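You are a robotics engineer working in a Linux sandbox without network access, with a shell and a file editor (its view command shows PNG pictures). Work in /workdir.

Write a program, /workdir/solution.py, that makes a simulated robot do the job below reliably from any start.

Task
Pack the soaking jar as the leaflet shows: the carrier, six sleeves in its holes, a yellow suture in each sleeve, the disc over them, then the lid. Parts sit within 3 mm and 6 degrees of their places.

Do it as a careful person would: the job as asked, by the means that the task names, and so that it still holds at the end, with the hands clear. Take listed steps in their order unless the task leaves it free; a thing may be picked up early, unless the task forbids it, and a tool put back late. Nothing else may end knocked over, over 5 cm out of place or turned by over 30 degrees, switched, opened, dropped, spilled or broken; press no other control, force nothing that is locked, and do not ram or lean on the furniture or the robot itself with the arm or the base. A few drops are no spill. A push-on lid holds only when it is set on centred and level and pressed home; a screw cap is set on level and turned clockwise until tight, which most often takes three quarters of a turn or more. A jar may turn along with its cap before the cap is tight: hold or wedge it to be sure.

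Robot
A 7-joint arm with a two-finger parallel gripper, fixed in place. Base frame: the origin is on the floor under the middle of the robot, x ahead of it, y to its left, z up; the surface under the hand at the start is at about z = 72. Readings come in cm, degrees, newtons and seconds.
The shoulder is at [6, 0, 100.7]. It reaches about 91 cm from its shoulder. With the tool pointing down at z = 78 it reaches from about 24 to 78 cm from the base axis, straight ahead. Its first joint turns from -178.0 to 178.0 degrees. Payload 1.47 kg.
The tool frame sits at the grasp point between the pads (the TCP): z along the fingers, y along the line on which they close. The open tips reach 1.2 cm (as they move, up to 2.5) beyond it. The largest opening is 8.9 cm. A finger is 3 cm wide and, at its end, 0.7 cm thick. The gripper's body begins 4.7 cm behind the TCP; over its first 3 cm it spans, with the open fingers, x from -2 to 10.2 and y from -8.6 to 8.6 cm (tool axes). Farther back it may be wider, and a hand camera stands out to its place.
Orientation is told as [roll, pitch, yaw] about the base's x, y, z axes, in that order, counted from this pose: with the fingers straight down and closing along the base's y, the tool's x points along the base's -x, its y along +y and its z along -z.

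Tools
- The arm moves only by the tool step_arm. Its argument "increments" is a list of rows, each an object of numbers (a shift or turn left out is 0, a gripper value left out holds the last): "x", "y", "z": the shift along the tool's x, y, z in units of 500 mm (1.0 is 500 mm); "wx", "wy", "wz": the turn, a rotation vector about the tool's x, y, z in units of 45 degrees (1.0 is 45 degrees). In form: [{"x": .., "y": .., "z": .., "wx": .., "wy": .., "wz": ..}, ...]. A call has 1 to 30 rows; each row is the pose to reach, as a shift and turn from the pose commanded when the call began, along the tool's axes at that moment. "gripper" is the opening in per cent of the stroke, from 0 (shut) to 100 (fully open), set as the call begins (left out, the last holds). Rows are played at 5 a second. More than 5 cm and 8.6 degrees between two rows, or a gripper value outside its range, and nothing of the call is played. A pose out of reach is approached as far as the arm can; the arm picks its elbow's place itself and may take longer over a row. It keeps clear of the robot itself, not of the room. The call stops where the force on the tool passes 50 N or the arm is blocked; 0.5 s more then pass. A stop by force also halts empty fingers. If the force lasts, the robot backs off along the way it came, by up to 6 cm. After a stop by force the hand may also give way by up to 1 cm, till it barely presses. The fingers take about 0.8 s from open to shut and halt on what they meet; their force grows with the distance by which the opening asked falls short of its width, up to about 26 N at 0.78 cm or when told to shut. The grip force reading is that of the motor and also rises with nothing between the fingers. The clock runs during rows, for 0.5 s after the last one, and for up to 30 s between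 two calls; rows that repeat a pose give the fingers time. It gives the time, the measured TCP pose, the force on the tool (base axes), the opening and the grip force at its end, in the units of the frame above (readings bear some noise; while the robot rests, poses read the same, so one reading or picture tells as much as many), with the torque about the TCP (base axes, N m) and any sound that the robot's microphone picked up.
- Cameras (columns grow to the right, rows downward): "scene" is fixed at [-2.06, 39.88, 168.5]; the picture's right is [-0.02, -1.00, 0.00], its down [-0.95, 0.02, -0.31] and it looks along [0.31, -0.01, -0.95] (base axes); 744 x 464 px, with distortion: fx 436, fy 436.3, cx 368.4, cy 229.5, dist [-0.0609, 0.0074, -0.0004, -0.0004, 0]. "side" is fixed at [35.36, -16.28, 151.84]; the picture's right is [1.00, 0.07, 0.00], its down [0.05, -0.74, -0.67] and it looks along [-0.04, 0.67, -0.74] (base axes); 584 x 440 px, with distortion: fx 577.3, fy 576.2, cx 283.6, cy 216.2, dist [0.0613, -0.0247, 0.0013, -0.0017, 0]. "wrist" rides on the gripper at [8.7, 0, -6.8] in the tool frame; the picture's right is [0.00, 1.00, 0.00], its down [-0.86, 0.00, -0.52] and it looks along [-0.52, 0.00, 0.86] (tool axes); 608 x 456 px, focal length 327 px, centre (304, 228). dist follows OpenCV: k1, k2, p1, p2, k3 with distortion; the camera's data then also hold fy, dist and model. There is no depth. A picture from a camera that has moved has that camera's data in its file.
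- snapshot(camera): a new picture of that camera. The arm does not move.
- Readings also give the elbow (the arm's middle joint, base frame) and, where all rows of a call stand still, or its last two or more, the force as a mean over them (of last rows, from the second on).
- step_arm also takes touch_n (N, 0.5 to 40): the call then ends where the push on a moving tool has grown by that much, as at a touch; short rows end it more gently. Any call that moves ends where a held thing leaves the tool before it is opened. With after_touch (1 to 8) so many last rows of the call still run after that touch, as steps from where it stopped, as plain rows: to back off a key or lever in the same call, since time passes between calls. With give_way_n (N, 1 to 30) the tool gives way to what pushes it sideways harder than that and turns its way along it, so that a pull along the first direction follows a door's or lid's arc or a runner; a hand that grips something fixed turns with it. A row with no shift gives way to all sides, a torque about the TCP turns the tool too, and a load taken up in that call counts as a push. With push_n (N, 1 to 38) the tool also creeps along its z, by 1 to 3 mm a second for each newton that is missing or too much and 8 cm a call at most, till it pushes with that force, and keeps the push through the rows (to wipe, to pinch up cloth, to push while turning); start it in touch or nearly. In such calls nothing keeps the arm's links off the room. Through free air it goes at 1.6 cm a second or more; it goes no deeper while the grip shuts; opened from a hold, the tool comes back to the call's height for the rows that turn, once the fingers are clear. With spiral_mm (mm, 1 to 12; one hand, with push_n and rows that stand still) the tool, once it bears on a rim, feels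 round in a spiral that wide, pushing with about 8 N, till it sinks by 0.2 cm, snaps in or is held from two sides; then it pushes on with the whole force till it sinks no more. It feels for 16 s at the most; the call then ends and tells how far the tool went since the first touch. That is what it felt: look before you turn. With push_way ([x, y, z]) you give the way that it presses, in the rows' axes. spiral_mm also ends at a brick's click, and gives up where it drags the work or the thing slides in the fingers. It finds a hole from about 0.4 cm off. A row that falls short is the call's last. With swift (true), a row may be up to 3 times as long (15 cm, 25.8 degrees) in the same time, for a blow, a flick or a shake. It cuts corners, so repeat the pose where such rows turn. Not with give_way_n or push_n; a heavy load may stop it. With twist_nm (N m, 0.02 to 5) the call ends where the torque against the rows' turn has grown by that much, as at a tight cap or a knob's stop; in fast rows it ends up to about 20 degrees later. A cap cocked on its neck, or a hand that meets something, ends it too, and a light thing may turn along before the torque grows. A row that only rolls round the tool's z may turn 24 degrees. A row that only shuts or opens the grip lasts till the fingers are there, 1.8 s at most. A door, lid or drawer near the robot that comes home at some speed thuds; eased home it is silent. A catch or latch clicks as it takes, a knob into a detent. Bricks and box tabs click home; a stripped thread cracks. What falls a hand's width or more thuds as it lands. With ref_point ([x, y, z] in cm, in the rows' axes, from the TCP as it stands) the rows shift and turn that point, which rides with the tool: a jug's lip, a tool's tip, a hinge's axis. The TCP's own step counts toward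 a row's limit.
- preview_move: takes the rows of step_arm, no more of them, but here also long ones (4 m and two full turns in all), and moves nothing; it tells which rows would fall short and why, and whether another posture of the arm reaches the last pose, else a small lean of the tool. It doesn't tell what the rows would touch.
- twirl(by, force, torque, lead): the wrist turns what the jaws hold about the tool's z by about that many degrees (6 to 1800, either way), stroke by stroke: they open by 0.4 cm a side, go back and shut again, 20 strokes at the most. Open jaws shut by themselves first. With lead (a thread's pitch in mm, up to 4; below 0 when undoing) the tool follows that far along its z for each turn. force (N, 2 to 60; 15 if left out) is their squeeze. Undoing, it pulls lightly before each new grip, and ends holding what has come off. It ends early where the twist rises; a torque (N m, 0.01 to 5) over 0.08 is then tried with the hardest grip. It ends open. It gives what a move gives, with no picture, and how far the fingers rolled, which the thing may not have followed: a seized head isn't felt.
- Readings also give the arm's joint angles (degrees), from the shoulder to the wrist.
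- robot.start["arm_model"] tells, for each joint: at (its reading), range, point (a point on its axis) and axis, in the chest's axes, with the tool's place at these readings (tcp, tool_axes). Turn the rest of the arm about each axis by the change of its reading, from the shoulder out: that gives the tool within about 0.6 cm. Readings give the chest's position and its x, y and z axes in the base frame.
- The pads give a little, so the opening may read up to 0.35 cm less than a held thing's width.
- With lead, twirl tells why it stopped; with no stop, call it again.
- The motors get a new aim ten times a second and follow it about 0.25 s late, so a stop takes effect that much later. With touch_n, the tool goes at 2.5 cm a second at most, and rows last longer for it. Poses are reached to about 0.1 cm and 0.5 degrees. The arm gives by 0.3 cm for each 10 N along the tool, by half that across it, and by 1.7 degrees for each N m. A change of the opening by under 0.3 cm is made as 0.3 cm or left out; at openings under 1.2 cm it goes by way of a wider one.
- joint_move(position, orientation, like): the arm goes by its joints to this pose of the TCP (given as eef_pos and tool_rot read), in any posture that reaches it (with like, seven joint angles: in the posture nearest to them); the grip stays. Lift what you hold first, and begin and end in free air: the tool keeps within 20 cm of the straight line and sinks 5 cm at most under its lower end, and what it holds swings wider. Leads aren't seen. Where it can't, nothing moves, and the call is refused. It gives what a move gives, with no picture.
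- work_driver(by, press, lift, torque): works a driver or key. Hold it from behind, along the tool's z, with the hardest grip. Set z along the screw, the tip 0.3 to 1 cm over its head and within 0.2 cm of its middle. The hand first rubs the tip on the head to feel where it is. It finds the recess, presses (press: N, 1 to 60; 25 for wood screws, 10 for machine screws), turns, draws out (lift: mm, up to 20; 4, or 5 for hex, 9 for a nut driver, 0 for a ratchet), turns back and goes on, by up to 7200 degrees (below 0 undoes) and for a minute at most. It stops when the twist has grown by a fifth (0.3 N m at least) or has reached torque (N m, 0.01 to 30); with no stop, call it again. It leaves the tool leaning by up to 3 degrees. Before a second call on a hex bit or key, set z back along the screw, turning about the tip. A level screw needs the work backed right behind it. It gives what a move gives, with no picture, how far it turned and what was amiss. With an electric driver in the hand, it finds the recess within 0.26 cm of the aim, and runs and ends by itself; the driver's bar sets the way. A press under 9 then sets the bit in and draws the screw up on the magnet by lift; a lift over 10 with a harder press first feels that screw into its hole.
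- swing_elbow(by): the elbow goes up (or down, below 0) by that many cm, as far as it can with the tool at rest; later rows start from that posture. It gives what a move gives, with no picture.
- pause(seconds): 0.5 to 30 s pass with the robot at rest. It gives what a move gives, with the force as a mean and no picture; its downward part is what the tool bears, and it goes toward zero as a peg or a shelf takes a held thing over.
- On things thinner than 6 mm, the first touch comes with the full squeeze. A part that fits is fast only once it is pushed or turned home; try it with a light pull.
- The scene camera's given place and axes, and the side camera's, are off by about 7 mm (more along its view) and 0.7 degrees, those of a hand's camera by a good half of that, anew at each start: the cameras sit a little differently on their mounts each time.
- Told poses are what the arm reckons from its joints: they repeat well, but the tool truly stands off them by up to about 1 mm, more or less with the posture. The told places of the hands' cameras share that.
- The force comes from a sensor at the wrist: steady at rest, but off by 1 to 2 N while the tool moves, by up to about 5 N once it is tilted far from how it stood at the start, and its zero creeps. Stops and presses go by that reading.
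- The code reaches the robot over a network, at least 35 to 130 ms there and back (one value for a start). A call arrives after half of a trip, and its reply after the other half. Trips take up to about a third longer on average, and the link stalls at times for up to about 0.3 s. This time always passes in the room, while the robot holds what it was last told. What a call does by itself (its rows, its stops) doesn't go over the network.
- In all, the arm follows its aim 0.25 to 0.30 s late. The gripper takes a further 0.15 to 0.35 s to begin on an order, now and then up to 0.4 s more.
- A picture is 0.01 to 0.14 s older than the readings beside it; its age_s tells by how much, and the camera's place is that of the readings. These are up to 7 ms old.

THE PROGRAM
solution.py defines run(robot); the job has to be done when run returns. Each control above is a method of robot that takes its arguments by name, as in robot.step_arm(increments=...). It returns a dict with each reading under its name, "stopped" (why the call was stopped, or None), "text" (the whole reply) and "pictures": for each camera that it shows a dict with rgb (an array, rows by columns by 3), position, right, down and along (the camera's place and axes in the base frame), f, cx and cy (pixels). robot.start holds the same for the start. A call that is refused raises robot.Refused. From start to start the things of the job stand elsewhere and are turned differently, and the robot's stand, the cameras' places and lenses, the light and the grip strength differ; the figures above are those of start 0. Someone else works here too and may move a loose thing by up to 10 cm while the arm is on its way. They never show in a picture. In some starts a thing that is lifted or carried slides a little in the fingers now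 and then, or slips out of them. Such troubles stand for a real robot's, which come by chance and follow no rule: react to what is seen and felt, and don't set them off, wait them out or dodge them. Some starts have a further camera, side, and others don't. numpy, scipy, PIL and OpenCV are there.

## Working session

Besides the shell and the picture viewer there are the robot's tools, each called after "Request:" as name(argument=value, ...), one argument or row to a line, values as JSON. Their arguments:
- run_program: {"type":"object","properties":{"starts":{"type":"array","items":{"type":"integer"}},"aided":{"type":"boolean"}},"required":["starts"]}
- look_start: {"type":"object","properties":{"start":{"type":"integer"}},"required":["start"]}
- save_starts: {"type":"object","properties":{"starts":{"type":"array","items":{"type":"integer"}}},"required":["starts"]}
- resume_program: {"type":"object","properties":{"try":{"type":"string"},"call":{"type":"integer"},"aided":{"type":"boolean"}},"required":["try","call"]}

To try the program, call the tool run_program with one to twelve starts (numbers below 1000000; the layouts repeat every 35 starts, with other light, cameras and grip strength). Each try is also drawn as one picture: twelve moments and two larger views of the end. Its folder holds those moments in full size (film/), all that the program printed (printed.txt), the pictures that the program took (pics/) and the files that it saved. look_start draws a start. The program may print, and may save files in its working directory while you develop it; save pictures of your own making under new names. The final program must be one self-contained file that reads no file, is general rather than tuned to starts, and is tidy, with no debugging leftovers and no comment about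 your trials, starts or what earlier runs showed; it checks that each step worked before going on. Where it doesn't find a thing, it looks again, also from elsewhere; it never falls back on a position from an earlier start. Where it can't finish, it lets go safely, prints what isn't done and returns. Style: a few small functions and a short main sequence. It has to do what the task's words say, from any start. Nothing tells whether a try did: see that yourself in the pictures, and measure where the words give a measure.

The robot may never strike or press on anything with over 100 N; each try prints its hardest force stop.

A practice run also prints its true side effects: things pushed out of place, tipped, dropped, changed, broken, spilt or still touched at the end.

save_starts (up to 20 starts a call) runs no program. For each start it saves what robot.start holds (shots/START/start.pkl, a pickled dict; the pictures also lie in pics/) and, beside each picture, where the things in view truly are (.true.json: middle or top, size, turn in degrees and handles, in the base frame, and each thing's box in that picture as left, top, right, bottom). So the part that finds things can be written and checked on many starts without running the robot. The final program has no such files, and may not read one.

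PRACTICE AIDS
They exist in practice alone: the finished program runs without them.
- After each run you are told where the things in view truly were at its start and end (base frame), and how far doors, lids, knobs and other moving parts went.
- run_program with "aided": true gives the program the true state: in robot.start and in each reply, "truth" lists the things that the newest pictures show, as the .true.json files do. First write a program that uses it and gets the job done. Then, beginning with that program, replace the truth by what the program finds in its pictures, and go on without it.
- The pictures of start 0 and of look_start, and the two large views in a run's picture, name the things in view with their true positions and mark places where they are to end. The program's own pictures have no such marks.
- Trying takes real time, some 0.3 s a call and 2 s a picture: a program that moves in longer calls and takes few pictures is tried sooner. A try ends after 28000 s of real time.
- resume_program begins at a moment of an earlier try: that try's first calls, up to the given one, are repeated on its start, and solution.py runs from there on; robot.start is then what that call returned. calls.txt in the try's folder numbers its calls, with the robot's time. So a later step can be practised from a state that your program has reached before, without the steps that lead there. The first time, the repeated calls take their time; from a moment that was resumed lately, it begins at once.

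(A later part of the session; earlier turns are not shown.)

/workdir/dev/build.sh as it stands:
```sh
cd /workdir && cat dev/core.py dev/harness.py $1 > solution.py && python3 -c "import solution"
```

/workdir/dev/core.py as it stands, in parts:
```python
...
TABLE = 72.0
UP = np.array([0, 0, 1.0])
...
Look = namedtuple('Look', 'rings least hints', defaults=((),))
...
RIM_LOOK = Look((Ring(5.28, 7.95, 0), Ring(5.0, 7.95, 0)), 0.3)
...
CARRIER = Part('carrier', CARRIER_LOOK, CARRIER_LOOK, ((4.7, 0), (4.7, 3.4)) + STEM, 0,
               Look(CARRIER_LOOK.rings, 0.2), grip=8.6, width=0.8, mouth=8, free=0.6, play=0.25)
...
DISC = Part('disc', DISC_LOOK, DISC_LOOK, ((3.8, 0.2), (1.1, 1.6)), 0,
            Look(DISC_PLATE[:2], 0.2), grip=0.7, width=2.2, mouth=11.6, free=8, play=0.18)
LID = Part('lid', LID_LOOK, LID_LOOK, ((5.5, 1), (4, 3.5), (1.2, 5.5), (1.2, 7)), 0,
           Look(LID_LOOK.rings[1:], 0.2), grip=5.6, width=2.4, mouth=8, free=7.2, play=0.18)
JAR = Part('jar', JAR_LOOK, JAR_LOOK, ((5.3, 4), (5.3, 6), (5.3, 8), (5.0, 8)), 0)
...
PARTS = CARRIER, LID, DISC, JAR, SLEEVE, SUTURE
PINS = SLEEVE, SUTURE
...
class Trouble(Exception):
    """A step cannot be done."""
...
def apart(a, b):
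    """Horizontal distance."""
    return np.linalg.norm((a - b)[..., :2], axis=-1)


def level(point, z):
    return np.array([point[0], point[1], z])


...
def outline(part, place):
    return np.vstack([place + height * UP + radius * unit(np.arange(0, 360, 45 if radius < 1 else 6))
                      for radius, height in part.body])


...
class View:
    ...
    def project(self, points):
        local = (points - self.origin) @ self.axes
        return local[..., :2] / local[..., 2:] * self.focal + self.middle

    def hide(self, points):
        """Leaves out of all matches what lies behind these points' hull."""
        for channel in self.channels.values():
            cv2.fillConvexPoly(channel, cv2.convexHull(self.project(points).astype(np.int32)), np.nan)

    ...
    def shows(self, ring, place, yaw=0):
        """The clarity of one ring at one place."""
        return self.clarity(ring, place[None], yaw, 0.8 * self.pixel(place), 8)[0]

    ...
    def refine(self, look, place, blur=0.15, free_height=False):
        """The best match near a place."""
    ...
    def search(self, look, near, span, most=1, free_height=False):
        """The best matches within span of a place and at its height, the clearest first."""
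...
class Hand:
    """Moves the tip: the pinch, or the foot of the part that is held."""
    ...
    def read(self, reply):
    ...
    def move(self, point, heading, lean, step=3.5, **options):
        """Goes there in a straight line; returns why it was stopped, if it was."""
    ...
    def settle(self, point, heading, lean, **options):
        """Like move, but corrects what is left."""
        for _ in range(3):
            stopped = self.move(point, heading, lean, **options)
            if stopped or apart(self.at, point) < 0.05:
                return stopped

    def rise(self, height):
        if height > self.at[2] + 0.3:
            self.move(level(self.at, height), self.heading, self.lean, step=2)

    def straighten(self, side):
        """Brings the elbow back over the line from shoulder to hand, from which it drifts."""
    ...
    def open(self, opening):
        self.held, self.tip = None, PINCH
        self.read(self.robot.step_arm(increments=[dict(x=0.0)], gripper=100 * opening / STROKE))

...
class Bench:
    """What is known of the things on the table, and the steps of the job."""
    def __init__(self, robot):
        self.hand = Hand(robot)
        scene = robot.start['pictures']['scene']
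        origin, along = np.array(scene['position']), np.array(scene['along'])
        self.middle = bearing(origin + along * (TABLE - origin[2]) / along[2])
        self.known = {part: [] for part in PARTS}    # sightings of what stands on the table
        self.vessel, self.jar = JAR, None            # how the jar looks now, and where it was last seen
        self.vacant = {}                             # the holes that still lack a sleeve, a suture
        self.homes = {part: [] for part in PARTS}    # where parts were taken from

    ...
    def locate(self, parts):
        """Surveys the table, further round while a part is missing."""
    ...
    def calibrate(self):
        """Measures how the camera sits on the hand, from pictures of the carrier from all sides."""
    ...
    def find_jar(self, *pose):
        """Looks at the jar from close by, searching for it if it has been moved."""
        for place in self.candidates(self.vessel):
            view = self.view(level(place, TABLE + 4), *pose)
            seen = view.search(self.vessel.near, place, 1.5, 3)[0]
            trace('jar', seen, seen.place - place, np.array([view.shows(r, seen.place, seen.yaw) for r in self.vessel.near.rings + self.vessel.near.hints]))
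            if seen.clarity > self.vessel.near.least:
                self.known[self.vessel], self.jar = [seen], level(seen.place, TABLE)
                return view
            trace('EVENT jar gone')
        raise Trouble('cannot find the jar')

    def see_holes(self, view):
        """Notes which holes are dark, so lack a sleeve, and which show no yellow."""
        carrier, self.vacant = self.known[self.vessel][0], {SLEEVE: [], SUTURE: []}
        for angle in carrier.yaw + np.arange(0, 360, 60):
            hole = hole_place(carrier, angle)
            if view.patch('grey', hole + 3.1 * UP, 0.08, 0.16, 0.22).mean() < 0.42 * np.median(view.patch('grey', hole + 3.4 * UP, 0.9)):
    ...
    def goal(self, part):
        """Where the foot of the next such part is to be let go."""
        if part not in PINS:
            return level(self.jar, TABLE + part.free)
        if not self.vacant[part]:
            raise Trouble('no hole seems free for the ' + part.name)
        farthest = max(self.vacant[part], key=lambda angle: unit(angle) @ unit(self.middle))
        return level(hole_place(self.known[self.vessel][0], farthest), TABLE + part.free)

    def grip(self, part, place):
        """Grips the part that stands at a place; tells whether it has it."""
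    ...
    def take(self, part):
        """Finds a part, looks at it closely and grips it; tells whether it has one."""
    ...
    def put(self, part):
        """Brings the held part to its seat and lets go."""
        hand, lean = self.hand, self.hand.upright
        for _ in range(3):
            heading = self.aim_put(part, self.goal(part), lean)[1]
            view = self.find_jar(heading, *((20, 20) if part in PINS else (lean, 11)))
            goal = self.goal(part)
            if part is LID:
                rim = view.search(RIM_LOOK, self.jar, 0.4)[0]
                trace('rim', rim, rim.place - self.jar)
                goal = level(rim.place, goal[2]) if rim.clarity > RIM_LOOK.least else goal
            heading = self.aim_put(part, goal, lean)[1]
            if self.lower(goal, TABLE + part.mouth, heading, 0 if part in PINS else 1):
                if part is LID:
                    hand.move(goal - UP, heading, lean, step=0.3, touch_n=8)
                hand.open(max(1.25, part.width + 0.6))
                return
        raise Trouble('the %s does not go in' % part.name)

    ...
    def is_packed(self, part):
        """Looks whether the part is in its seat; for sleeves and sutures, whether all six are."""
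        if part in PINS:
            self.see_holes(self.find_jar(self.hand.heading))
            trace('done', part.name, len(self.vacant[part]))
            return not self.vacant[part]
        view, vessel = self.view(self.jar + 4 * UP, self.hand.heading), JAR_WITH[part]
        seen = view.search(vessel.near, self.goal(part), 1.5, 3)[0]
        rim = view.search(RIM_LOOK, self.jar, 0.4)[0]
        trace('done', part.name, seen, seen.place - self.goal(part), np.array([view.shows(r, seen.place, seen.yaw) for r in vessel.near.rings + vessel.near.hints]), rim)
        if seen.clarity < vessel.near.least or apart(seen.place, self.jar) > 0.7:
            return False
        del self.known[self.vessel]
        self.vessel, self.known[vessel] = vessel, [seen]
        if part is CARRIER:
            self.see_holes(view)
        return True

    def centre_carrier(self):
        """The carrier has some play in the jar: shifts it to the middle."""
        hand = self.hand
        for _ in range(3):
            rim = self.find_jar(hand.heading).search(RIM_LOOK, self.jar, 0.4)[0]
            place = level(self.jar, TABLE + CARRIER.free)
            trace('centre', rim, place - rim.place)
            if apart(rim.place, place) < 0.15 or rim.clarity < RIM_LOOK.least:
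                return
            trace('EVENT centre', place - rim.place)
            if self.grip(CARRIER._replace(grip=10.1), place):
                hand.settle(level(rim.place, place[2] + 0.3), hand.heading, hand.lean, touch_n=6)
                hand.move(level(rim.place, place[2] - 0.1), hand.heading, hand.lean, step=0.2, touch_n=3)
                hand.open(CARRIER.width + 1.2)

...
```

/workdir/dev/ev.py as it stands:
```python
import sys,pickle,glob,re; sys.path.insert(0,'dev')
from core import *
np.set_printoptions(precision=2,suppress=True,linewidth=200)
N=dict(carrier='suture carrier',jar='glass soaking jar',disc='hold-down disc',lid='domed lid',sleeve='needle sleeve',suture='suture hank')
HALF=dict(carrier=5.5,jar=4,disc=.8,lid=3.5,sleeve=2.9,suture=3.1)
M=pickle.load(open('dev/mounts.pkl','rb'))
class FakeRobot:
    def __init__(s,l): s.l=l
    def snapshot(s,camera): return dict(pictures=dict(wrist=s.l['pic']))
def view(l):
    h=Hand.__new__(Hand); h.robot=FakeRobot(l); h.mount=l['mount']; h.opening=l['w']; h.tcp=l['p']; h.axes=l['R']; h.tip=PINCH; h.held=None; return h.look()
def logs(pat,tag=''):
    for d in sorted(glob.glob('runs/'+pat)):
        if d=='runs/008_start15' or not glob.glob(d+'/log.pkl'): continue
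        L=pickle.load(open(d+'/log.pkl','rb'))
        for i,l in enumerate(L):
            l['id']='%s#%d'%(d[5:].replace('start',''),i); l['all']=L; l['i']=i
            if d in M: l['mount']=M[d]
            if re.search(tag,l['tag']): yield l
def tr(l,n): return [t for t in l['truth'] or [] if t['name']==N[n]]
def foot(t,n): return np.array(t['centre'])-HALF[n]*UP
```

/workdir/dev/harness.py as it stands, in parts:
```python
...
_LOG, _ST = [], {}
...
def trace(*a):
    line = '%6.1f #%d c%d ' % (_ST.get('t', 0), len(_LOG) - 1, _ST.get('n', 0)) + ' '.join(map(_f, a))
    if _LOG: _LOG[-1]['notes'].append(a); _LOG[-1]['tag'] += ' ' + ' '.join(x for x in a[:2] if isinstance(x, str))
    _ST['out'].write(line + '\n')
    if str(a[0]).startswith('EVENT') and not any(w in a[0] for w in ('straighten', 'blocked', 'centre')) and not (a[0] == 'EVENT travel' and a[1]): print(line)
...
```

View /workdir/runs/028_start52/film.png

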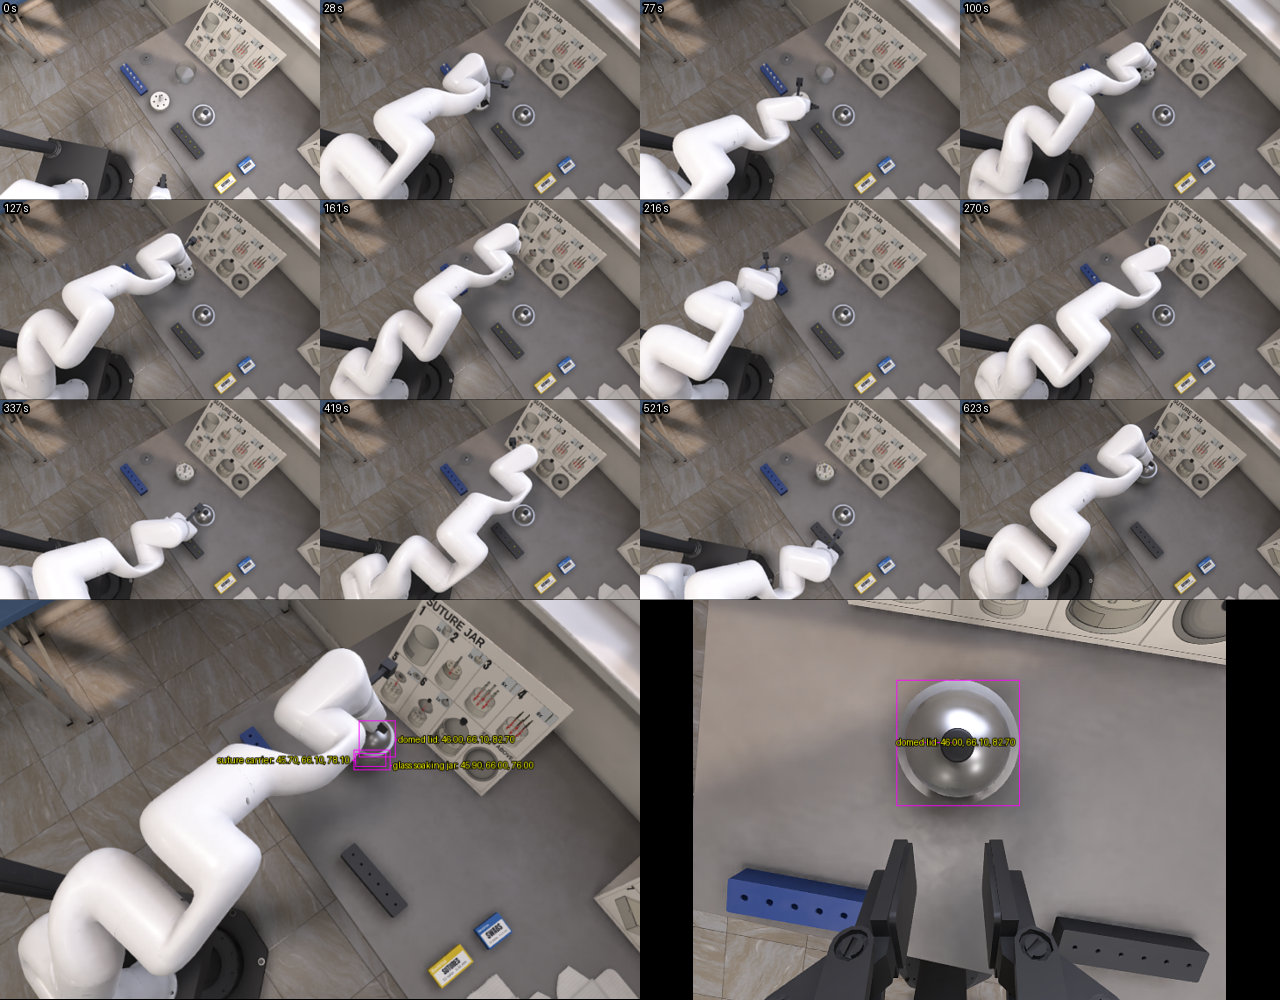

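```bash
cd /workdir; cat > dev/t32.py <<'E'
exec(open('dev/ev.py').read())
def last(l,n):
    t=tr(l,n)
    return np.array(t[0]['centre']) if t else None
for l in list(logs('028*','centre'))+list(logs('023*','centre')):
    for n in l['notes']:
        if n[0]=='centre':
            rim=n[1]; pl=rim[1]+n[2]; j,c,d=[last(l,k) for k in ('jar','carrier','disc')]
            cam=np.array(l['pic']['position']); v=(cam-rim[1])
            E=lambda a,b: (a-b)[:2] if b is not None else None
            print(l['id'],'clar %.2f'%rim[0],'rim err',E(rim[1],j),'disc err',E(pl,d),'vs carrier',E(pl,c),'cam',v)
E
python3 dev/t32.py; grep -n "centre\|jar \|rim" runs/028_start52/out.txt | tail -n 8 | cut -c1-200
```

```text
028_44#56 clar 0.41 rim err [-0.1  -0.11] disc err [ 0.02 -0.12] vs carrier [-0.08 -0.12] cam [-0.15 -0.08 24.76]
028_44#57 clar 0.43 rim err [-0.1  -0.11] disc err [-0.04 -0.15] vs carrier [-0.04 -0.05] cam [-0.25 -0.18 24.76]
028_45#56 clar 0.51 rim err [-0.02 -0.07] disc err [-0.05 -0.03] vs carrier [-0.05 -0.03] cam [-0.26 -0.   24.8 ]
028_45#57 clar 0.48 rim err [ 0.1  -0.03] disc err [ 0.09 -0.07] vs carrier [ 0.09 -0.07] cam [-0.44 -0.06 24.79]
028_46#56 clar 0.34 rim err [-0.17  0.11] disc err [-0.08  0.08] vs carrier [-0.18  0.08] cam [-0.09  0.09 24.82]
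028_47#56 clar 0.65 rim err [-0.03  0.06] disc err [-0.02  0.1 ] vs carrier [-0.02  0.1 ] cam [ 0.07  0.38 24.74]
028_47#57 clar 0.67 rim err [-0.04  0.08] disc err [0.01 0.04] vs carrier [-0.09  0.14] cam [-0.01  0.3  24.77]
028_47#58 clar 0.69 rim err [-0.05  0.06] disc err [0.04 0.06] vs carrier [-0.06  0.16] cam [-0.11  0.17 24.76]
028_48#56 clar 0.42 rim err [ 0.15 -0.01] disc err [0.04 0.01] vs carrier [0.04 0.01] cam [ 0.19  0.17 24.83]
028_48#57 clar 0.46 rim err [ 0.13 -0.01] disc err [0.1  0.02] vs carrier [0.1  0.02] cam [ 0.18  0.06 24.76]
028_49#56 clar 0.69 rim err [0.16 0.02] disc err [0.11 0.01] vs carrier [ 0.11 -0.09] cam [ 0.04 -0.36 24.75]
028_49#57 clar 0.69 rim err [ 0.19 -0.  ] disc err [0.11 0.02] vs carrier [ 0.11 -0.08] cam [ 0.09 -0.35 24.77]
028_50#56 clar 0.68 rim err [-0.02 -0.03] disc err [-0.12 -0.03] vs carrier [-0.02 -0.03] cam [-0.23  0.12 24.82]
028_51#57 clar 0.46 rim err [0.04 0.02] disc err [ 0.01 -0.05] vs carrier [ 0.11 -0.15] cam [ 0.27 -0.21 24.84]
028_51#58 clar 0.52 rim err [ 0.05 -0.05] disc err [ 0.05 -0.08] vs carrier [ 0.05 -0.08] cam [ 0.17 -0.2  24.77]
028_52#56 clar 0.38 rim err [-0.29  0.16] disc err [0.02 0.04] vs carrier [-0.08  0.04] cam [-0.02 -0.01 24.83]
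028_53#57 clar 0.59 rim err [0.03 0.03] disc err [0.03 0.08] vs carrier [0.03 0.08] cam [ 0.22  0.19 24.84]
028_53#58 clar 0.54 rim err [0.   0.05] disc err [0.04 0.06] vs carrier [0.04 0.16] cam [ 0.22  0.16 24.75]
028_54#57 clar 0.65 rim err [ 0.07 -0.01] disc err [-0.   -0.03] vs carrier [-0.   -0.03] cam [ 0.32 -0.03 24.91]
028_54#58 clar 0.63 rim err [-0.05 -0.01] disc err [-0.05 -0.09] vs carrier [ 0.05 -0.09] cam [ 0.28 -0.04 24.73]
028_55#61 clar 0.53 rim err [ 0.07 -0.07] disc err [ 0.05 -0.06] vs carrier [ 0.05 -0.06] cam [ 0.03 -0.27 24.75]
028_55#62 clar 0.53 rim err [ 0.09 -0.07] disc err [ 0.04 -0.05] vs carrier [ 0.04 -0.05] cam [ 0.   -0.35 24.85]
023_14#63 clar 0.40 rim err [-0.02 -0.  ] disc err [0.04 0.12] vs carrier [0.04 0.02] cam [ 0.24 -0.06 24.81]
023_14#64 clar 0.39 rim err [0.1  0.13] disc err [0.02 0.13] vs carrier [0.02 0.03] cam [ 0.12 -0.17 24.78]
023_26#61 clar 0.76 rim err [-0.02  0.04] disc err [-0.04  0.06] vs carrier [-0.04  0.16] cam [ 0.04  0.24 24.87]
023_26#62 clar 0.71 rim err [-0.03  0.03] disc err [-0.07  0.04] vs carrier [0.03 0.14] cam [ 0.08  0.21 24.81]
023_35#56 clar 0.76 rim err [ 0.   -0.01] disc err [-0.01 -0.02] vs carrier [-0.01 -0.02] cam [ 0.09 -0.1  24.78]
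023_35#57 clar 0.76 rim err [0.   0.01] disc err [ 0.02 -0.09] vs carrier [0.02 0.01] cam [ 0.08 -0.17 24.8 ]
023_36#56 clar 0.42 rim err [0.09 0.07] disc err [0.12 0.05] vs carrier [0.12 0.05] cam [ 0.29 -0.05 24.79]
023_37#56 clar 0.67 rim err [-0.16 -0.03] disc err [-0.19  0.03] vs carrier [-0.19  0.13] cam [-0.23 -0.07 24.87]
023_38#57 clar 0.42 rim err [-0.01  0.09] disc err [-0.02  0.03] vs carrier [-0.02 -0.07] cam [-0.27  0.04 24.89]
023_38#58 clar 0.40 rim err [0.03 0.05] disc err [0.01 0.03] vs carrier [ 0.01 -0.07] cam [-0.31  0.05 24.71]
023_39#56 clar 0.64 rim err [0.14 0.03] disc err [ 0.06 -0.  ] vs carrier [ 0.16 -0.  ] cam [ 0.33  0.22 24.83]
023_39#57 clar 0.60 rim err [ 0.11 -0.  ] disc err [ 0.02 -0.04] vs carrier [ 0.12 -0.04] cam [ 0.2   0.12 24.84]
023_41#56 clar 0.70 rim err [ 0.02 -0.05] disc err [ 0.02 -0.06] vs carrier [-0.08 -0.16] cam [-0.16 -0.25 24.89]
023_41#57 clar 0.78 rim err [-0.01 -0.09] disc err [-0.04 -0.12] vs carrier [-0.14 -0.12] cam [ 0.02 -0.28 24.79]
023_42#61 clar 0.48 rim err [-0.07 -0.06] disc err [-0.04 -0.15] vs carrier [-0.04 -0.05] cam [-0.22 -0.03 24.83]
023_42#62 clar 0.46 rim err [ 0.   -0.05] disc err [-0.06 -0.16] vs carrier [-0.06 -0.06] cam [-0.19 -0.22 24.85]
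023_43#68 clar 0.51 rim err [0.07 0.03] disc err [-0.03 -0.03] vs carrier [-0.03  0.07] cam [-0.25  0.31 24.84]
023_43#69 clar 0.50 rim err [-0.02  0.03] disc err [ 0.01 -0.03] vs carrier [-0.09  0.07] cam [-0.17  0.16 24.77]
151: 517.2 #49 c262 jar <0.95 [45.61 66.16 72.6 ] 46.7> [-0.03  0.02  0.  ] [0.95 0.94 0.06 0.66 0.62]
159: 539.4 #51 c274 jar <0.97 [45.62 66.15 72.6 ] 46.0> [ 0.01 -0.01  0.  ] [ 0.97  0.81 -0.06  0.68  0.67]
162: 554.0 #52 c281 jar <0.97 [45.64 66.13 72.6 ] 46.3> [ 0.02 -0.02  0.  ] [ 0.97  0.97 -0.11  0.66  0.71]
170: 575.6 #54 c292 jar <0.96 [45.59 66.16 72.6 ] 45.8> [-0.05  0.03  0.  ] [0.96 0.83 0.16 0.78 0.73]
174: 590.0 #56 c301 jar <0.51 [45.62 66.14 80.  ] 5.1> [ 0.01 -0.02  0.  ] [0.65 0.43 0.7  0.74 0.8 ]
175: 590.0 #56 c301 centre <0.38 [45.61 66.16 72.  ] 0.1> [ 0.01 -0.02  0.6 ]
182: 607.7 #58 c311 jar <0.78 [45.59 66.19 80.  ] 5.8> [-0.03  0.04  0.  ] [0.8  0.77 0.81 0.61 0.75]
183: 607.7 #58 c311 rim <0.38 [45.88 66.1  72.  ] 0.1> [ 0.29 -0.08  0.  ]
```

```bash
cd /workdir; cat > dev/t33.py <<'E'
exec(open('dev/ev.py').read())
ims=[]
for pat,i in (('028_start52',56),('028_start52',55),('028_start46',56),('028_start44',56)):
    l=[l for l in logs(pat) if l['i']==i][0]; v=view(l); j=foot(tr(l,'jar')[0],'jar')
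    c=v.project(j+8*UP); x,y=c.astype(int); im=l['pic']['rgb'][max(0,y-120):y+120,x-120:x+120]
    im=cv2.resize(im,None,fx=2.5,fy=2.5,interpolation=cv2.INTER_CUBIC); ims.append(cv2.copyMakeBorder(im,0,600-im.shape[0],0,0,cv2.BORDER_CONSTANT))
    for s in v.search(RIM_LOOK,j,0.4,5): print(l['id'],'%.2f'%s.clarity,s.place-j,[round(float(v.shows(r,s.place)),2) for r in RIM_LOOK.rings])
    s=v.refine(RIM_LOOK,j,0.04); print('  true start %.2f'%s.clarity,s.place-j)
cv2.imwrite('dev/m.png',np.vstack([np.hstack(ims[:2]),np.hstack(ims[2:])])[...,::-1])
E
python3 dev/t33.py
```

```text
028_52#56 0.39 [-0.26  0.16  0.  ] [0.51, 0.35]
028_52#56 0.38 [-0.03  0.01  0.  ] [0.68, 0.28]
028_52#56 0.36 [-0.26 -0.14  0.  ] [0.42, 0.35]
028_52#56 0.31 [-0.12 -0.2   0.  ] [0.43, 0.27]
028_52#56 0.30 [ 0.09 -0.27  0.  ] [0.26, 0.4]
  true start 0.39 [-0.01  0.03  0.  ]
028_52#55 0.39 [-0.26  0.18  0.  ] [0.52, 0.34]
028_52#55 0.36 [-0.04  0.04  0.  ] [0.68, 0.25]
028_52#55 0.36 [-0.04  0.04  0.  ] [0.68, 0.25]
028_52#55 0.35 [-0.13  0.32  0.  ] [0.38, 0.34]
028_52#55 0.33 [-0.15 -0.09  0.  ] [0.5, 0.28]
  true start 0.35 [-0.04  0.04  0.  ]
028_46#56 0.34 [-0.17  0.11  0.  ] [0.83, 0.18]
028_46#56 0.34 [-0.17  0.11  0.  ] [0.83, 0.18]
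028_46#56 0.29 [-0.43 -0.    0.  ] [0.36, 0.27]
028_46#56 0.25 [-0.41  0.29  0.  ] [0.22, 0.35]
028_46#56 0.21 [0.15 0.13 0.  ] [0.26, 0.19]
  true start 0.34 [-0.17  0.11  0.  ]
028_44#56 0.41 [-0.09 -0.11  0.  ] [0.61, 0.34]
028_44#56 0.41 [-0.1  -0.11  0.  ] [0.61, 0.34]
028_44#56 0.41 [-0.1  -0.11  0.  ] [0.61, 0.34]
028_44#56 0.27 [-0.37 -0.26  0.  ] [0.25, 0.34]
028_44#56 0.25 [-0.15  0.3   0.  ] [0.37, 0.21]
  true start 0.41 [-0.09 -0.11  0.  ]
```

View /workdir/dev/m.png

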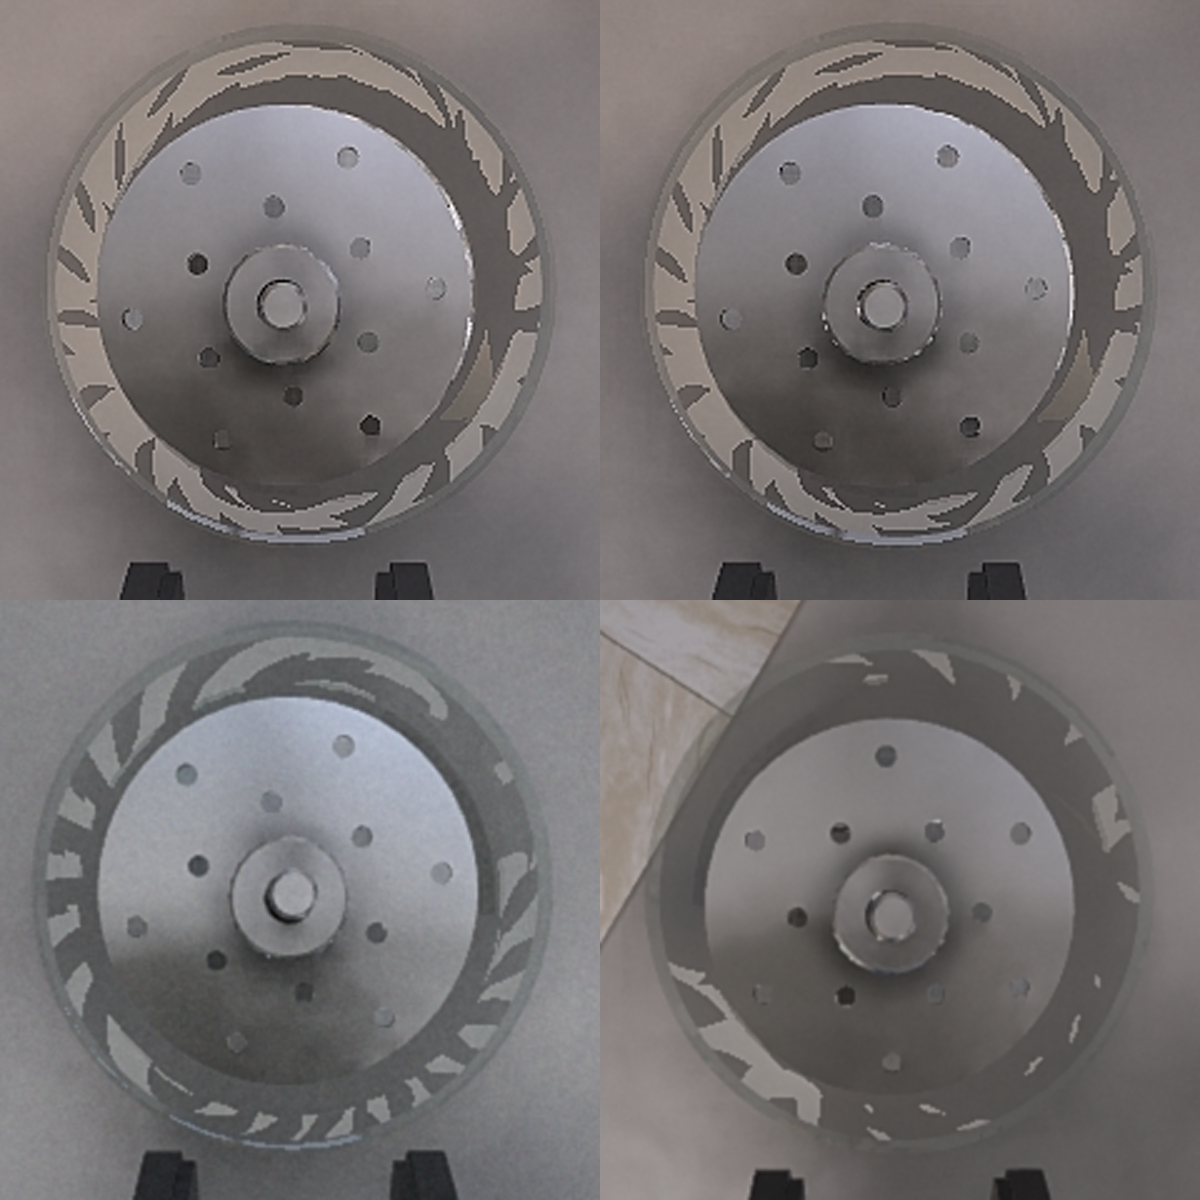

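```bash
cd /workdir; cat > dev/t34.py <<'E'
exec(open('dev/ev.py').read())
O,I=RIM_LOOK.rings
var={'cur1':(RIM_LOOK,1),'cur5':(RIM_LOOK,5),'out1':(Look((O,),0),1),'out5':(Look((O,),0),5),'hint5':(Look((O,),0,(I,)),5),'dark5':(Look((O._replace(sign=1),),0),5),'dark1':(Look((O._replace(sign=1),),0),1)}
res={k:[] for k in var}; ids=[]
for pat in ('028*','023*','022*','021*','020*'):
  for l in logs(pat,'centre|rim|done disc'):
    j,d=tr(l,'jar'),tr(l,'disc')
    js=[n for n in l['notes'] if n[0]=='jar' or n[0]=='done']
    if not j or not d or not js: continue
    s=js[0][1] if js[0][0]=='jar' else js[0][2]
    j=foot(j[0],'jar'); de=level(s[1]-np.array(d[0]['centre']),0)
    if np.linalg.norm(de)>.5: continue
    v=view(l)
    if 'rim' in l['tag']: v.hide(np.vstack([outline(LID,l['p']+l['R']@l['tip'])]))
    ids.append(l['id']+l['tag'][-7:])
    for k,(look,n) in var.items():
        r=v.search(look,level(s[1],TABLE),0.4,n)[0]; res[k].append((r.clarity,apart(r.place-de,j)))
for k,r in res.items():
    r=np.array(r); print(k,len(r),'err pct',np.percentile(r[:,1],[50,90,97,100]),'clar',np.percentile(r[:,0],[0,3,10,50]),[(ids[i],round(r[i,0],2),round(r[i,1],2)) for i in np.flatnonzero(r[:,1]>.21)][:6])
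E
python3 dev/t34.py | sed 's/np.float64//g'
```

```text
cur1 120 err pct [0.06 0.12 0.2  0.36] clar [0.31 0.34 0.37 0.5 ] [('028_52#56re plan', (0.38), (0.33)), ('022_18#56carrier', (0.33), (0.22)), ('022_18#60own lid', (0.32), (0.36))]
cur5 120 err pct [0.07 0.15 0.3  0.33] clar [0.32 0.35 0.39 0.52] [('028_45#59own lid', (0.41), (0.32)), ('028_49#59own lid', (0.48), (0.27)), ('028_52#55ne disc', (0.39), (0.29)), ('023_14#62ne disc', (0.39), (0.33)), ('023_14#64re plan', (0.41), (0.26)), ('023_36#58own lid', (0.37), (0.27))]
out1 120 err pct [0.09 0.18 0.35 0.43] clar [0.37 0.45 0.51 0.65] [('028_46#58own lid', (0.49), (0.32)), ('028_47#60own lid', (0.44), (0.39)), ('028_49#59own lid', (0.48), (0.37)), ('028_51#60own lid', (0.45), (0.35)), ('023_39#59own lid', (0.62), (0.25)), ('023_41#56carrier', (0.65), (0.32))]
out5 120 err pct [0.09 0.15 0.32 0.41] clar [0.38 0.49 0.54 0.65] [('028_46#58own lid', (0.5), (0.32)), ('028_47#60own lid', (0.47), (0.41)), ('028_49#59own lid', (0.48), (0.37)), ('023_39#59own lid', (0.62), (0.25)), ('023_41#55ne disc', (0.66), (0.32)), ('023_41#56carrier', (0.65), (0.32))]
hint5 120 err pct [0.06 0.12 0.19 0.43] clar [0.37 0.45 0.49 0.63] [('028_49#59own lid', (0.48), (0.36)), ('022_18#56carrier', (0.45), (0.23)), ('022_34#58own lid', (0.48), (0.43))]
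dark5 120 err pct [0.1  0.2  0.28 0.33] clar [0.12 0.28 0.35 0.53] [('028_46#58own lid', (0.5), (0.31)), ('028_55#64own lid', (0.49), (0.33)), ('023_26#60ne disc', (0.38), (0.31)), ('023_26#62re plan', (0.42), (0.31)), ('023_39#59own lid', (0.53), (0.22)), ('022_32#58own lid', (0.54), (0.25))]
dark1 120 err pct [0.11 0.21 0.32 0.38] clar [0.08 0.28 0.35 0.53] [('028_44#59own lid', (0.38), (0.3)), ('028_46#58own lid', (0.49), (0.32)), ('028_48#55ne disc', (0.08), (0.38)), ('028_55#60ne disc', (0.44), (0.3)), ('028_55#61carrier', (0.45), (0.32)), ('028_55#64own lid', (0.49), (0.33))]
```

```bash
cd /workdir; cat > dev/t35.py <<'E'
exec(open('dev/ev.py').read())
O,I=RIM_LOOK.rings; H=Look((O,),0,(I,))
res={}; ids=[]; allv=[]
for pat in ('028*','023*','022*','021*','020*'):
  run=None
  for l in logs(pat,'jar|done'):
    if l['id'].split('#')[0]!=run: run=l['id'].split('#')[0]; hist=[]; hist2=[]
    j,d=tr(l,'jar'),tr(l,'disc')
    js=[n for n in l['notes'] if n[0]=='jar' or n[0]=='done' and n[1] in('disc','carrier')]
    if not js or not j: continue
    s=js[0][1] if js[0][0]=='jar' else js[0][2]
    j=foot(j[0],'jar'); v=view(l)
    if 'held lid' in l['tag']: v.hide(outline(LID,l['p']+l['R']@l['tip']))
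    if 'held disc' in l['tag']: v.hide(outline(DISC,l['p']+l['R']@l['tip']))
    r=v.search(RIM_LOOK,level(s[1],TABLE),0.4)[0]; hist.append(r.place); allv.append((r.clarity,apart(r.place,j)))
    r2=v.search(H,level(s[1],TABLE),0.4,5)[0]; hist2.append(r2.place)
    if not d or not re.search('centre|rim',l['tag']): continue
    de=level(s[1]-np.array(d[0]['centre']),0)
    if np.linalg.norm(de)>.5: continue
    ids.append(l['id']+l['tag'][-7:])
    out={'one':r.place,'hint':r2.place}
    for n in (3,5,9,30):
        m=np.median(hist[-n:],0); out['med%d'%n]=m; out['ref%d'%n]=v.refine(RIM_LOOK,m,0.04).place
        m=np.median(hist2[-n:],0); out['hmed%d'%n]=m
    for k,p in out.items(): res.setdefault(k,[]).append((apart(p-de,j),apart(p,j)))
print('single views',np.percentile(allv,[1,10,50,90,97,100],axis=0).T)
for k,r in res.items():
    r=np.array(r); print(k,len(r),'rel',np.percentile(r[:,0],[50,90,97,100]),'abs',np.percentile(r[:,1],[50,90,97,100]),[ids[i] for i in np.flatnonzero(r[:,0]>.21)][:4])
E
python3 dev/t35.py | sed 's/np.float64//g'
```

```text
single views [[0.24 0.36 0.57 0.77 0.87 0.98]
 [0.01 0.03 0.09 0.18 0.21 0.57]]
one 89 rel [0.07 0.12 0.2  0.36] abs [0.09 0.18 0.25 0.57] ['028_52#56re plan', '022_18#56carrier', '022_18#60own lid']
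hint 89 rel [0.06 0.13 0.2  0.43] abs [0.09 0.18 0.25 0.46] ['028_49#59own lid', '022_18#56carrier', '022_34#58own lid']
med3 89 rel [0.06 0.11 0.15 0.23] abs [0.09 0.16 0.2  0.22] ['028_52#56re plan']
ref3 89 rel [0.06 0.11 0.12 0.14] abs [0.09 0.17 0.2  0.23] []
hmed3 89 rel [0.06 0.1  0.13 0.15] abs [0.08 0.17 0.19 0.2 ] []
med5 89 rel [0.06 0.11 0.13 0.14] abs [0.08 0.16 0.18 0.19] []
ref5 89 rel [0.06 0.11 0.13 0.16] abs [0.09 0.18 0.2  0.24] []
hmed5 89 rel [0.06 0.11 0.13 0.16] abs [0.08 0.17 0.19 0.2 ] []
med9 89 rel [0.06 0.11 0.12 0.16] abs [0.08 0.16 0.17 0.18] []
ref9 89 rel [0.06 0.11 0.13 0.16] abs [0.09 0.18 0.21 0.24] []
hmed9 89 rel [0.06 0.11 0.13 0.17] abs [0.07 0.16 0.18 0.18] []
med30 89 rel [0.06 0.12 0.13 0.17] abs [0.08 0.16 0.18 0.18] []
ref30 89 rel [0.06 0.11 0.12 0.14] abs [0.09 0.18 0.21 0.3 ] []
hmed30 89 rel [0.06 0.12 0.13 0.17] abs [0.08 0.16 0.19 0.2 ] []
```

```bash
cd /workdir; python3 - <<'E'
s=open('dev/core.py').read()
def rep(a,b):
    global s
    assert s.count(a)==1,a
    s=s.replace(a,b)
rep("""        self.vacant = {}                             # the holes""","""        self.rims = []                               # where its rim showed in each picture
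        self.vacant = {}                             # the holes""")
rep("""                self.known[self.vessel], self.jar = [seen], level(seen.place, TABLE)
                return view
            trace('EVENT jar gone')
        raise Trouble('cannot find the jar')
""","""                self.known[self.vessel], self.jar = [seen], level(seen.place, TABLE)
                self.rims.append(view.search(RIM_LOOK, self.jar, 0.4)[0].place)
                return view
            trace('EVENT jar gone')
        raise Trouble('cannot find the jar')

    def rim(self):
        \"\"\"The middle of the jar's rim. The glass shows faintly, so the last pictures are taken together.\"\"\"
        return np.median([place for place in self.rims[-7:] if apart(place, self.jar) < 0.8] or [self.jar], 0)
""")
rep("""            return level(self.jar, TABLE + part.free)
""","""            return level(self.rim() if part is LID else self.jar, TABLE + part.free)
""")
rep("""            view = self.find_jar(heading, *((20, 20) if part in PINS else (lean, 11)))
            goal = self.goal(part)
            if part is LID:
                rim = view.search(RIM_LOOK, self.jar, 0.4)[0]
                trace('rim', rim, rim.place - self.jar)
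                goal = level(rim.place, goal[2]) if rim.clarity > RIM_LOOK.least else goal
""","""            self.find_jar(heading, *((20, 20) if part in PINS else (lean, 11)))
            goal = self.goal(part)
""")
rep("""        rim = view.search(RIM_LOOK, self.jar, 0.4)[0]
        trace('done', part.name, seen,""","""        trace('done', part.name, seen,""")
rep("vessel.near.rings + vessel.near.hints]), rim)","vessel.near.rings + vessel.near.hints]))")
rep("""            rim = self.find_jar(hand.heading).search(RIM_LOOK, self.jar, 0.4)[0]
            place = level(self.jar, TABLE + CARRIER.free)
            trace('centre', rim, place - rim.place)
            if apart(rim.place, place) < 0.15 or rim.clarity < RIM_LOOK.least:
                return
            trace('EVENT centre', place - rim.place)
            if self.grip(CARRIER._replace(grip=10.1), place):
                hand.settle(level(rim.place, place[2] + 0.3), hand.heading, hand.lean, touch_n=6)
                hand.move(level(rim.place, place[2] - 0.1), hand.heading, hand.lean, step=0.2, touch_n=3)
""","""            self.find_jar(hand.heading)
            place, middle = (level(point, TABLE + CARRIER.free) for point in (self.jar, self.rim()))
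            trace('centre', middle, place - middle)
            if apart(place, middle) < 0.12:
                return
            if self.grip(CARRIER._replace(grip=10.1), place):
                hand.settle(middle + 0.3 * UP, hand.heading, hand.lean, touch_n=6)
                hand.move(middle - 0.1 * UP, hand.heading, hand.lean, step=0.2, touch_n=3)
""")
open('dev/core.py','w').write(s)
E
tail -n 12 runs/028_start52/out.txt | cut -c1-160; tail -n 12 runs/028_start52/calls.txt | cut -c1-200
```

```text
 590.0 #56 c301 centre <0.38 [45.61 66.16 72.  ] 0.1> [ 0.01 -0.02  0.6 ]
 590.0 #56 c301 plan [ 0.47 41.41 24.  ]
 593.3 #57 c303 take lid <0.85 [58.11 45.94 72.  ] 0.3> [0.11 0.07 0.  ]
 593.3 #57 c303 plan [ 0.47 41.4  24.  ]
 601.5 #57 c307 at lid None [ 0.03 -0.01 -0.07]
 602.9 #57 c308 gripped lid 2.36
 607.7 #58 c311 held lid <0.28 [39.79 56.45 84.67] 0.4> [0.13 0.01 0.18] 2.36
 607.7 #58 c311 jar <0.78 [45.59 66.19 80.  ] 5.8> [-0.03  0.04  0.  ] [0.8  0.77 0.81 0.61 0.75]
 607.7 #58 c311 rim <0.38 [45.88 66.1  72.  ] 0.1> [ 0.29 -0.08  0.  ]
 614.2 #58 c314 above lid None [0.   0.03 1.64] [45.88 66.1  79.2 ]
 616.5 #58 c315 down lid True [-0.01 -0.05 -0.06] 2.36
 620.7 #59 c319 done lid <0.81 [45.89 66.16 79.2 ] 0.5> [ 0.3  -0.02  0.  ] [0.95 0.79 0.78] <0.60 [45.63 65.9  72.  ] 0.1>
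309 605.3 s step_arm
310 607.7 s step_arm
311 607.8 s snapshot
312 610.4 s step_arm
313 613.0 s step_arm
314 614.2 s step_arm
315 616.5 s step_arm
316 618.1 s step_arm
317 619.3 s step_arm
318 620.7 s step_arm
319 620.8 s snapshot
320 623.1 s step_arm
```

```bash
cd /workdir; cat > dev/x_press.py <<'E'

def _run(robot):
    h=Hand(robot); print(h.at, h.opening)
    for f in (15,30):
        print(h.move(h.at-1.5*UP,h.heading,h.lean,step=0.2,touch_n=f), h.at, _ST['rep']['ft_force'], [l for l in _ST['rep']['text'].split('\n') if 'sound' in l or 'click' in l])
    h.move(h.at+0.5*UP,h.heading,h.lean,step=.2); print(h.at,_ST['rep']['ft_force'])
    h.move(h.at+2*UP,h.heading,h.lean,step=.2); print(h.at,robot.pause(seconds=1)['ft_force'])
    v=h.look(); print([(t['name'],t['centre']) for t in _LOG[-1]['truth'] if 'lid' in t['name'] or 'jar' in t['name']])
    h.move(h.at-3*UP,h.heading,h.lean,step=.2,touch_n=3); h.open(3.5); h.rise(95)
E
sh dev/build.sh dev/x_press.py
```

```text
(no output)
```

Request:
resume_program(
  try="028_start52",
  call=316,
  aided=true,
)

```text
start 52: the program ran to its end; ended at 633 s after 9 calls; force stops 0; side effects: none; picture: runs/029_start52/film.png
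truly, at the start (base frame, cm): suture carrier middle [35.8, 48.8, 77.5], turned -39.0 degrees; needle sleeve middle [14.7, 63.7, 75.5], turned -43.0 degrees; needle sleeve middle [16.9, 61.7, 75.5], turned -43.0 degrees; needle sleeve middle [19.1, 59.6, 75.5], turned -43.0 degrees; needle sleeve middle [21.3, 57.6, 75.5], turned -43.0 degrees; needle sleeve middle [23.5, 55.6, 75.5], turned -43.0 degrees; needle sleeve middle [25.7, 53.5, 75.5], turned -43.0 degrees; suture hank middle [46.1, 37.0, 75.7], turned -41.0 degrees; suture hank middle [48.4, 35.0, 75.7], turned -41.0 degrees; suture hank middle [50.7, 33.1, 75.7], turned -41.0 degrees; suture hank middle [52.9, 31.1, 75.7], turned -41.0 degrees; suture hank middle [55.2, 29.1, 75.7], turned -41.0 degrees; suture hank middle [57.4, 27.2, 75.7], turned -41.0 degrees; hold-down disc middle [24.2, 72.2, 72.8], turned -99.0 degrees; glass soaking jar middle [45.9, 66.0, 76.0], turned -57.0 degrees; domed lid middle [58.2, 45.8, 75.5], turned -167.0 degrees
truly, at the end (base frame, cm): suture carrier middle [45.7, 66.2, 78.1], turned -75.0 degrees; needle sleeve middle [45.0, 69.0, 76.0], turned -93.0 degrees; needle sleeve middle [47.7, 68.2, 76.0], turned -5.0 degrees; needle sleeve middle [42.9, 66.9, 76.0], turned -153.0 degrees; needle sleeve middle [43.7, 64.1, 76.0], turned -140.0 degrees; needle sleeve middle [46.4, 63.3, 76.0], turned -53.0 degrees; needle sleeve middle [48.5, 65.4, 76.0], turned -52.0 degrees; suture hank middle [45.0, 69.0, 76.4], turned -35.0 degrees; suture hank middle [47.8, 68.2, 76.4], turned -46.0 degrees; suture hank middle [48.5, 65.4, 76.4], turned 84.0 degrees; suture hank middle [36.3, 62.2, 77.2], turned -66.0 degrees; suture hank middle [46.4, 63.3, 76.4], turned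 -14.0 degrees; suture hank middle [43.0, 66.9, 76.4], turned -106.0 degrees; hold-down disc middle [24.2, 72.2, 72.8], turned -99.0 degrees; glass soaking jar middle [45.9, 66.1, 76.0], turned -59.0 degrees; domed lid middle [58.2, 45.8, 75.5], turned -167.0 degrees
[40.9  62.62 82.08] 0.0
None [40.87 62.57 80.63] [0.5, 0.1, 0.0] []
None [40.88 62.66 79.86] [-2.1, -3.7, 9.4] []
[40.88 62.66 79.87] [-0.4, -0.4, 3.6]
[40.86 62.57 81.55] [0.5, 0.0, 0.1]
[('glass soaking jar', [45.9, 66.1, 76.0]), ('domed lid', [58.2, 45.8, 75.5])]
real 22 s, 1 pictures
```

```bash
cd /workdir; cat > dev/x_press.py <<'E'

def _run(robot):
    b=Bench(robot); h=b.hand
    h.straighten(1); b.calibrate(); b.locate(PARTS); b.jar=b.known[JAR][0].place
    b.take(LID); op=h.open; h.open=lambda w: None; b.put(LID); h.open=op
    print(h.at, h.opening)
    for f in (15,30):
        h.move(h.at-1.5*UP,h.heading,h.lean,step=0.2,touch_n=f); print(h.at, _ST['rep']['ft_force'], [l for l in _ST['rep']['text'].split('\n') if 'sound' in l or 'click' in l])
    v=h.look(); print([(t['name'],t['centre']) for t in _LOG[-1]['truth'] if 'lid' in t['name'] or 'jar' in t['name']])
    h.move(h.at+2*UP,h.heading,h.lean,step=.2); print(h.at,robot.pause(seconds=1)['ft_force'])
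    v=h.look(); print([(t['name'],t['centre']) for t in _LOG[-1]['truth'] if 'lid' in t['name'] or 'jar' in t['name']])
    h.move(h.at-3*UP,h.heading,h.lean,step=.2,touch_n=3); h.open(3.5); h.rise(95)
E
sh dev/build.sh dev/x_press.py
```

```text
(no output)
```

Request:
run_program(
  starts=[12],
  aided=true,
)

```text
start 12: the program ran to its end; ended at 121 s after 61 calls; force stops 0; side effects: none; picture: runs/030_start12/film.png
truly, at the start (base frame, cm): suture carrier middle [20.8, 40.1, 77.5], turned -40.0 degrees; needle sleeve middle [3.4, 56.5, 75.5], turned -39.0 degrees; needle sleeve middle [5.7, 54.6, 75.5], turned -39.0 degrees; needle sleeve middle [8.0, 52.7, 75.5], turned -39.0 degrees; needle sleeve middle [10.4, 50.9, 75.5], turned -39.0 degrees; needle sleeve middle [12.7, 49.0, 75.5], turned -39.0 degrees; needle sleeve middle [15.0, 47.1, 75.5], turned -39.0 degrees; suture hank middle [29.8, 29.7, 75.7], turned -27.0 degrees; suture hank middle [32.5, 28.4, 75.7], turned -27.0 degrees; suture hank middle [35.1, 27.0, 75.7], turned -27.0 degrees; suture hank middle [37.8, 25.7, 75.7], turned -27.0 degrees; suture hank middle [40.5, 24.3, 75.7], turned -27.0 degrees; hold-down disc middle [24.8, 55.4, 72.8], turned 68.0 degrees; glass soaking jar middle [41.7, 48.6, 76.0], turned -163.0 degrees; domed lid middle [54.0, 30.3, 75.5], turned -100.0 degrees; suture packet middle [57.1, 9.0, 72.8], turned 46.0 degrees
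truly, at the end (base frame, cm): suture carrier middle [20.8, 40.1, 77.5], turned -40.0 degrees; needle sleeve middle [3.4, 56.5, 75.5], turned -39.0 degrees; needle sleeve middle [5.7, 54.6, 75.5], turned -39.0 degrees; needle sleeve middle [8.0, 52.7, 75.5], turned -39.0 degrees; needle sleeve middle [10.4, 50.9, 75.5], turned -39.0 degrees; needle sleeve middle [12.7, 49.0, 75.5], turned -39.0 degrees; needle sleeve middle [15.0, 47.1, 75.5], turned -39.0 degrees; suture hank middle [27.1, 31.1, 75.7], turned -27.0 degrees; suture hank middle [29.8, 29.7, 75.7], turned -27.0 degrees; suture hank middle [32.5, 28.4, 75.7], turned -27.0 degrees; suture hank middle [35.1, 27.0, 75.7], turned -27.0 degrees; hold-down disc middle [24.8, 55.4, 72.8], turned 68.0 degrees; glass soaking jar middle [41.9, 48.8, 76.0], turned -163.0 degrees; domed lid middle [41.8, 48.7, 82.7], turned -115.0 degrees; leaflet middle [51.2, 69.5, 85.3], turned -44.0 degrees; hank block middle [33.9, 27.6, 73.4], turned -27.0 degrees
truly, parts that move: white mailer left inner wall turns from 90 (shut) to 0 (open) degrees: 0 at the start, 0 to 0 on the way, 0 at the end; white mailer left wall top turns from 90 (shut) to 0 (open) degrees: 0 at the start, 0 to 0 on the way, 0 at the end; white mailer left outer wall turns from 90 (shut) to 0 (open) degrees: -0 at the start, -0 to -0 on the way, -0 at the end; white mailer left back ear turns from 90 (shut) to 0 (open) degrees: 0 at the start, 0 to 0 on the way, 0 at the end
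[41.7  48.65 79.16] 2.35
[41.79 48.77 79.14] [-0.1, -0.6, 0.9] []
[41.98 49.01 79.06] [-1.7, -3.1, 17.7] []
[('glass soaking jar', [41.9, 48.8, 76.0]), ('domed lid', [42.0, 48.9, 82.7])]
[41.73 48.56 79.65] [-0.5, -0.2, -0.9]
[('glass soaking jar', [41.9, 48.8, 76.0]), ('domed lid', [41.9, 48.7, 83.2])]
real 117 s, 18 pictures
```

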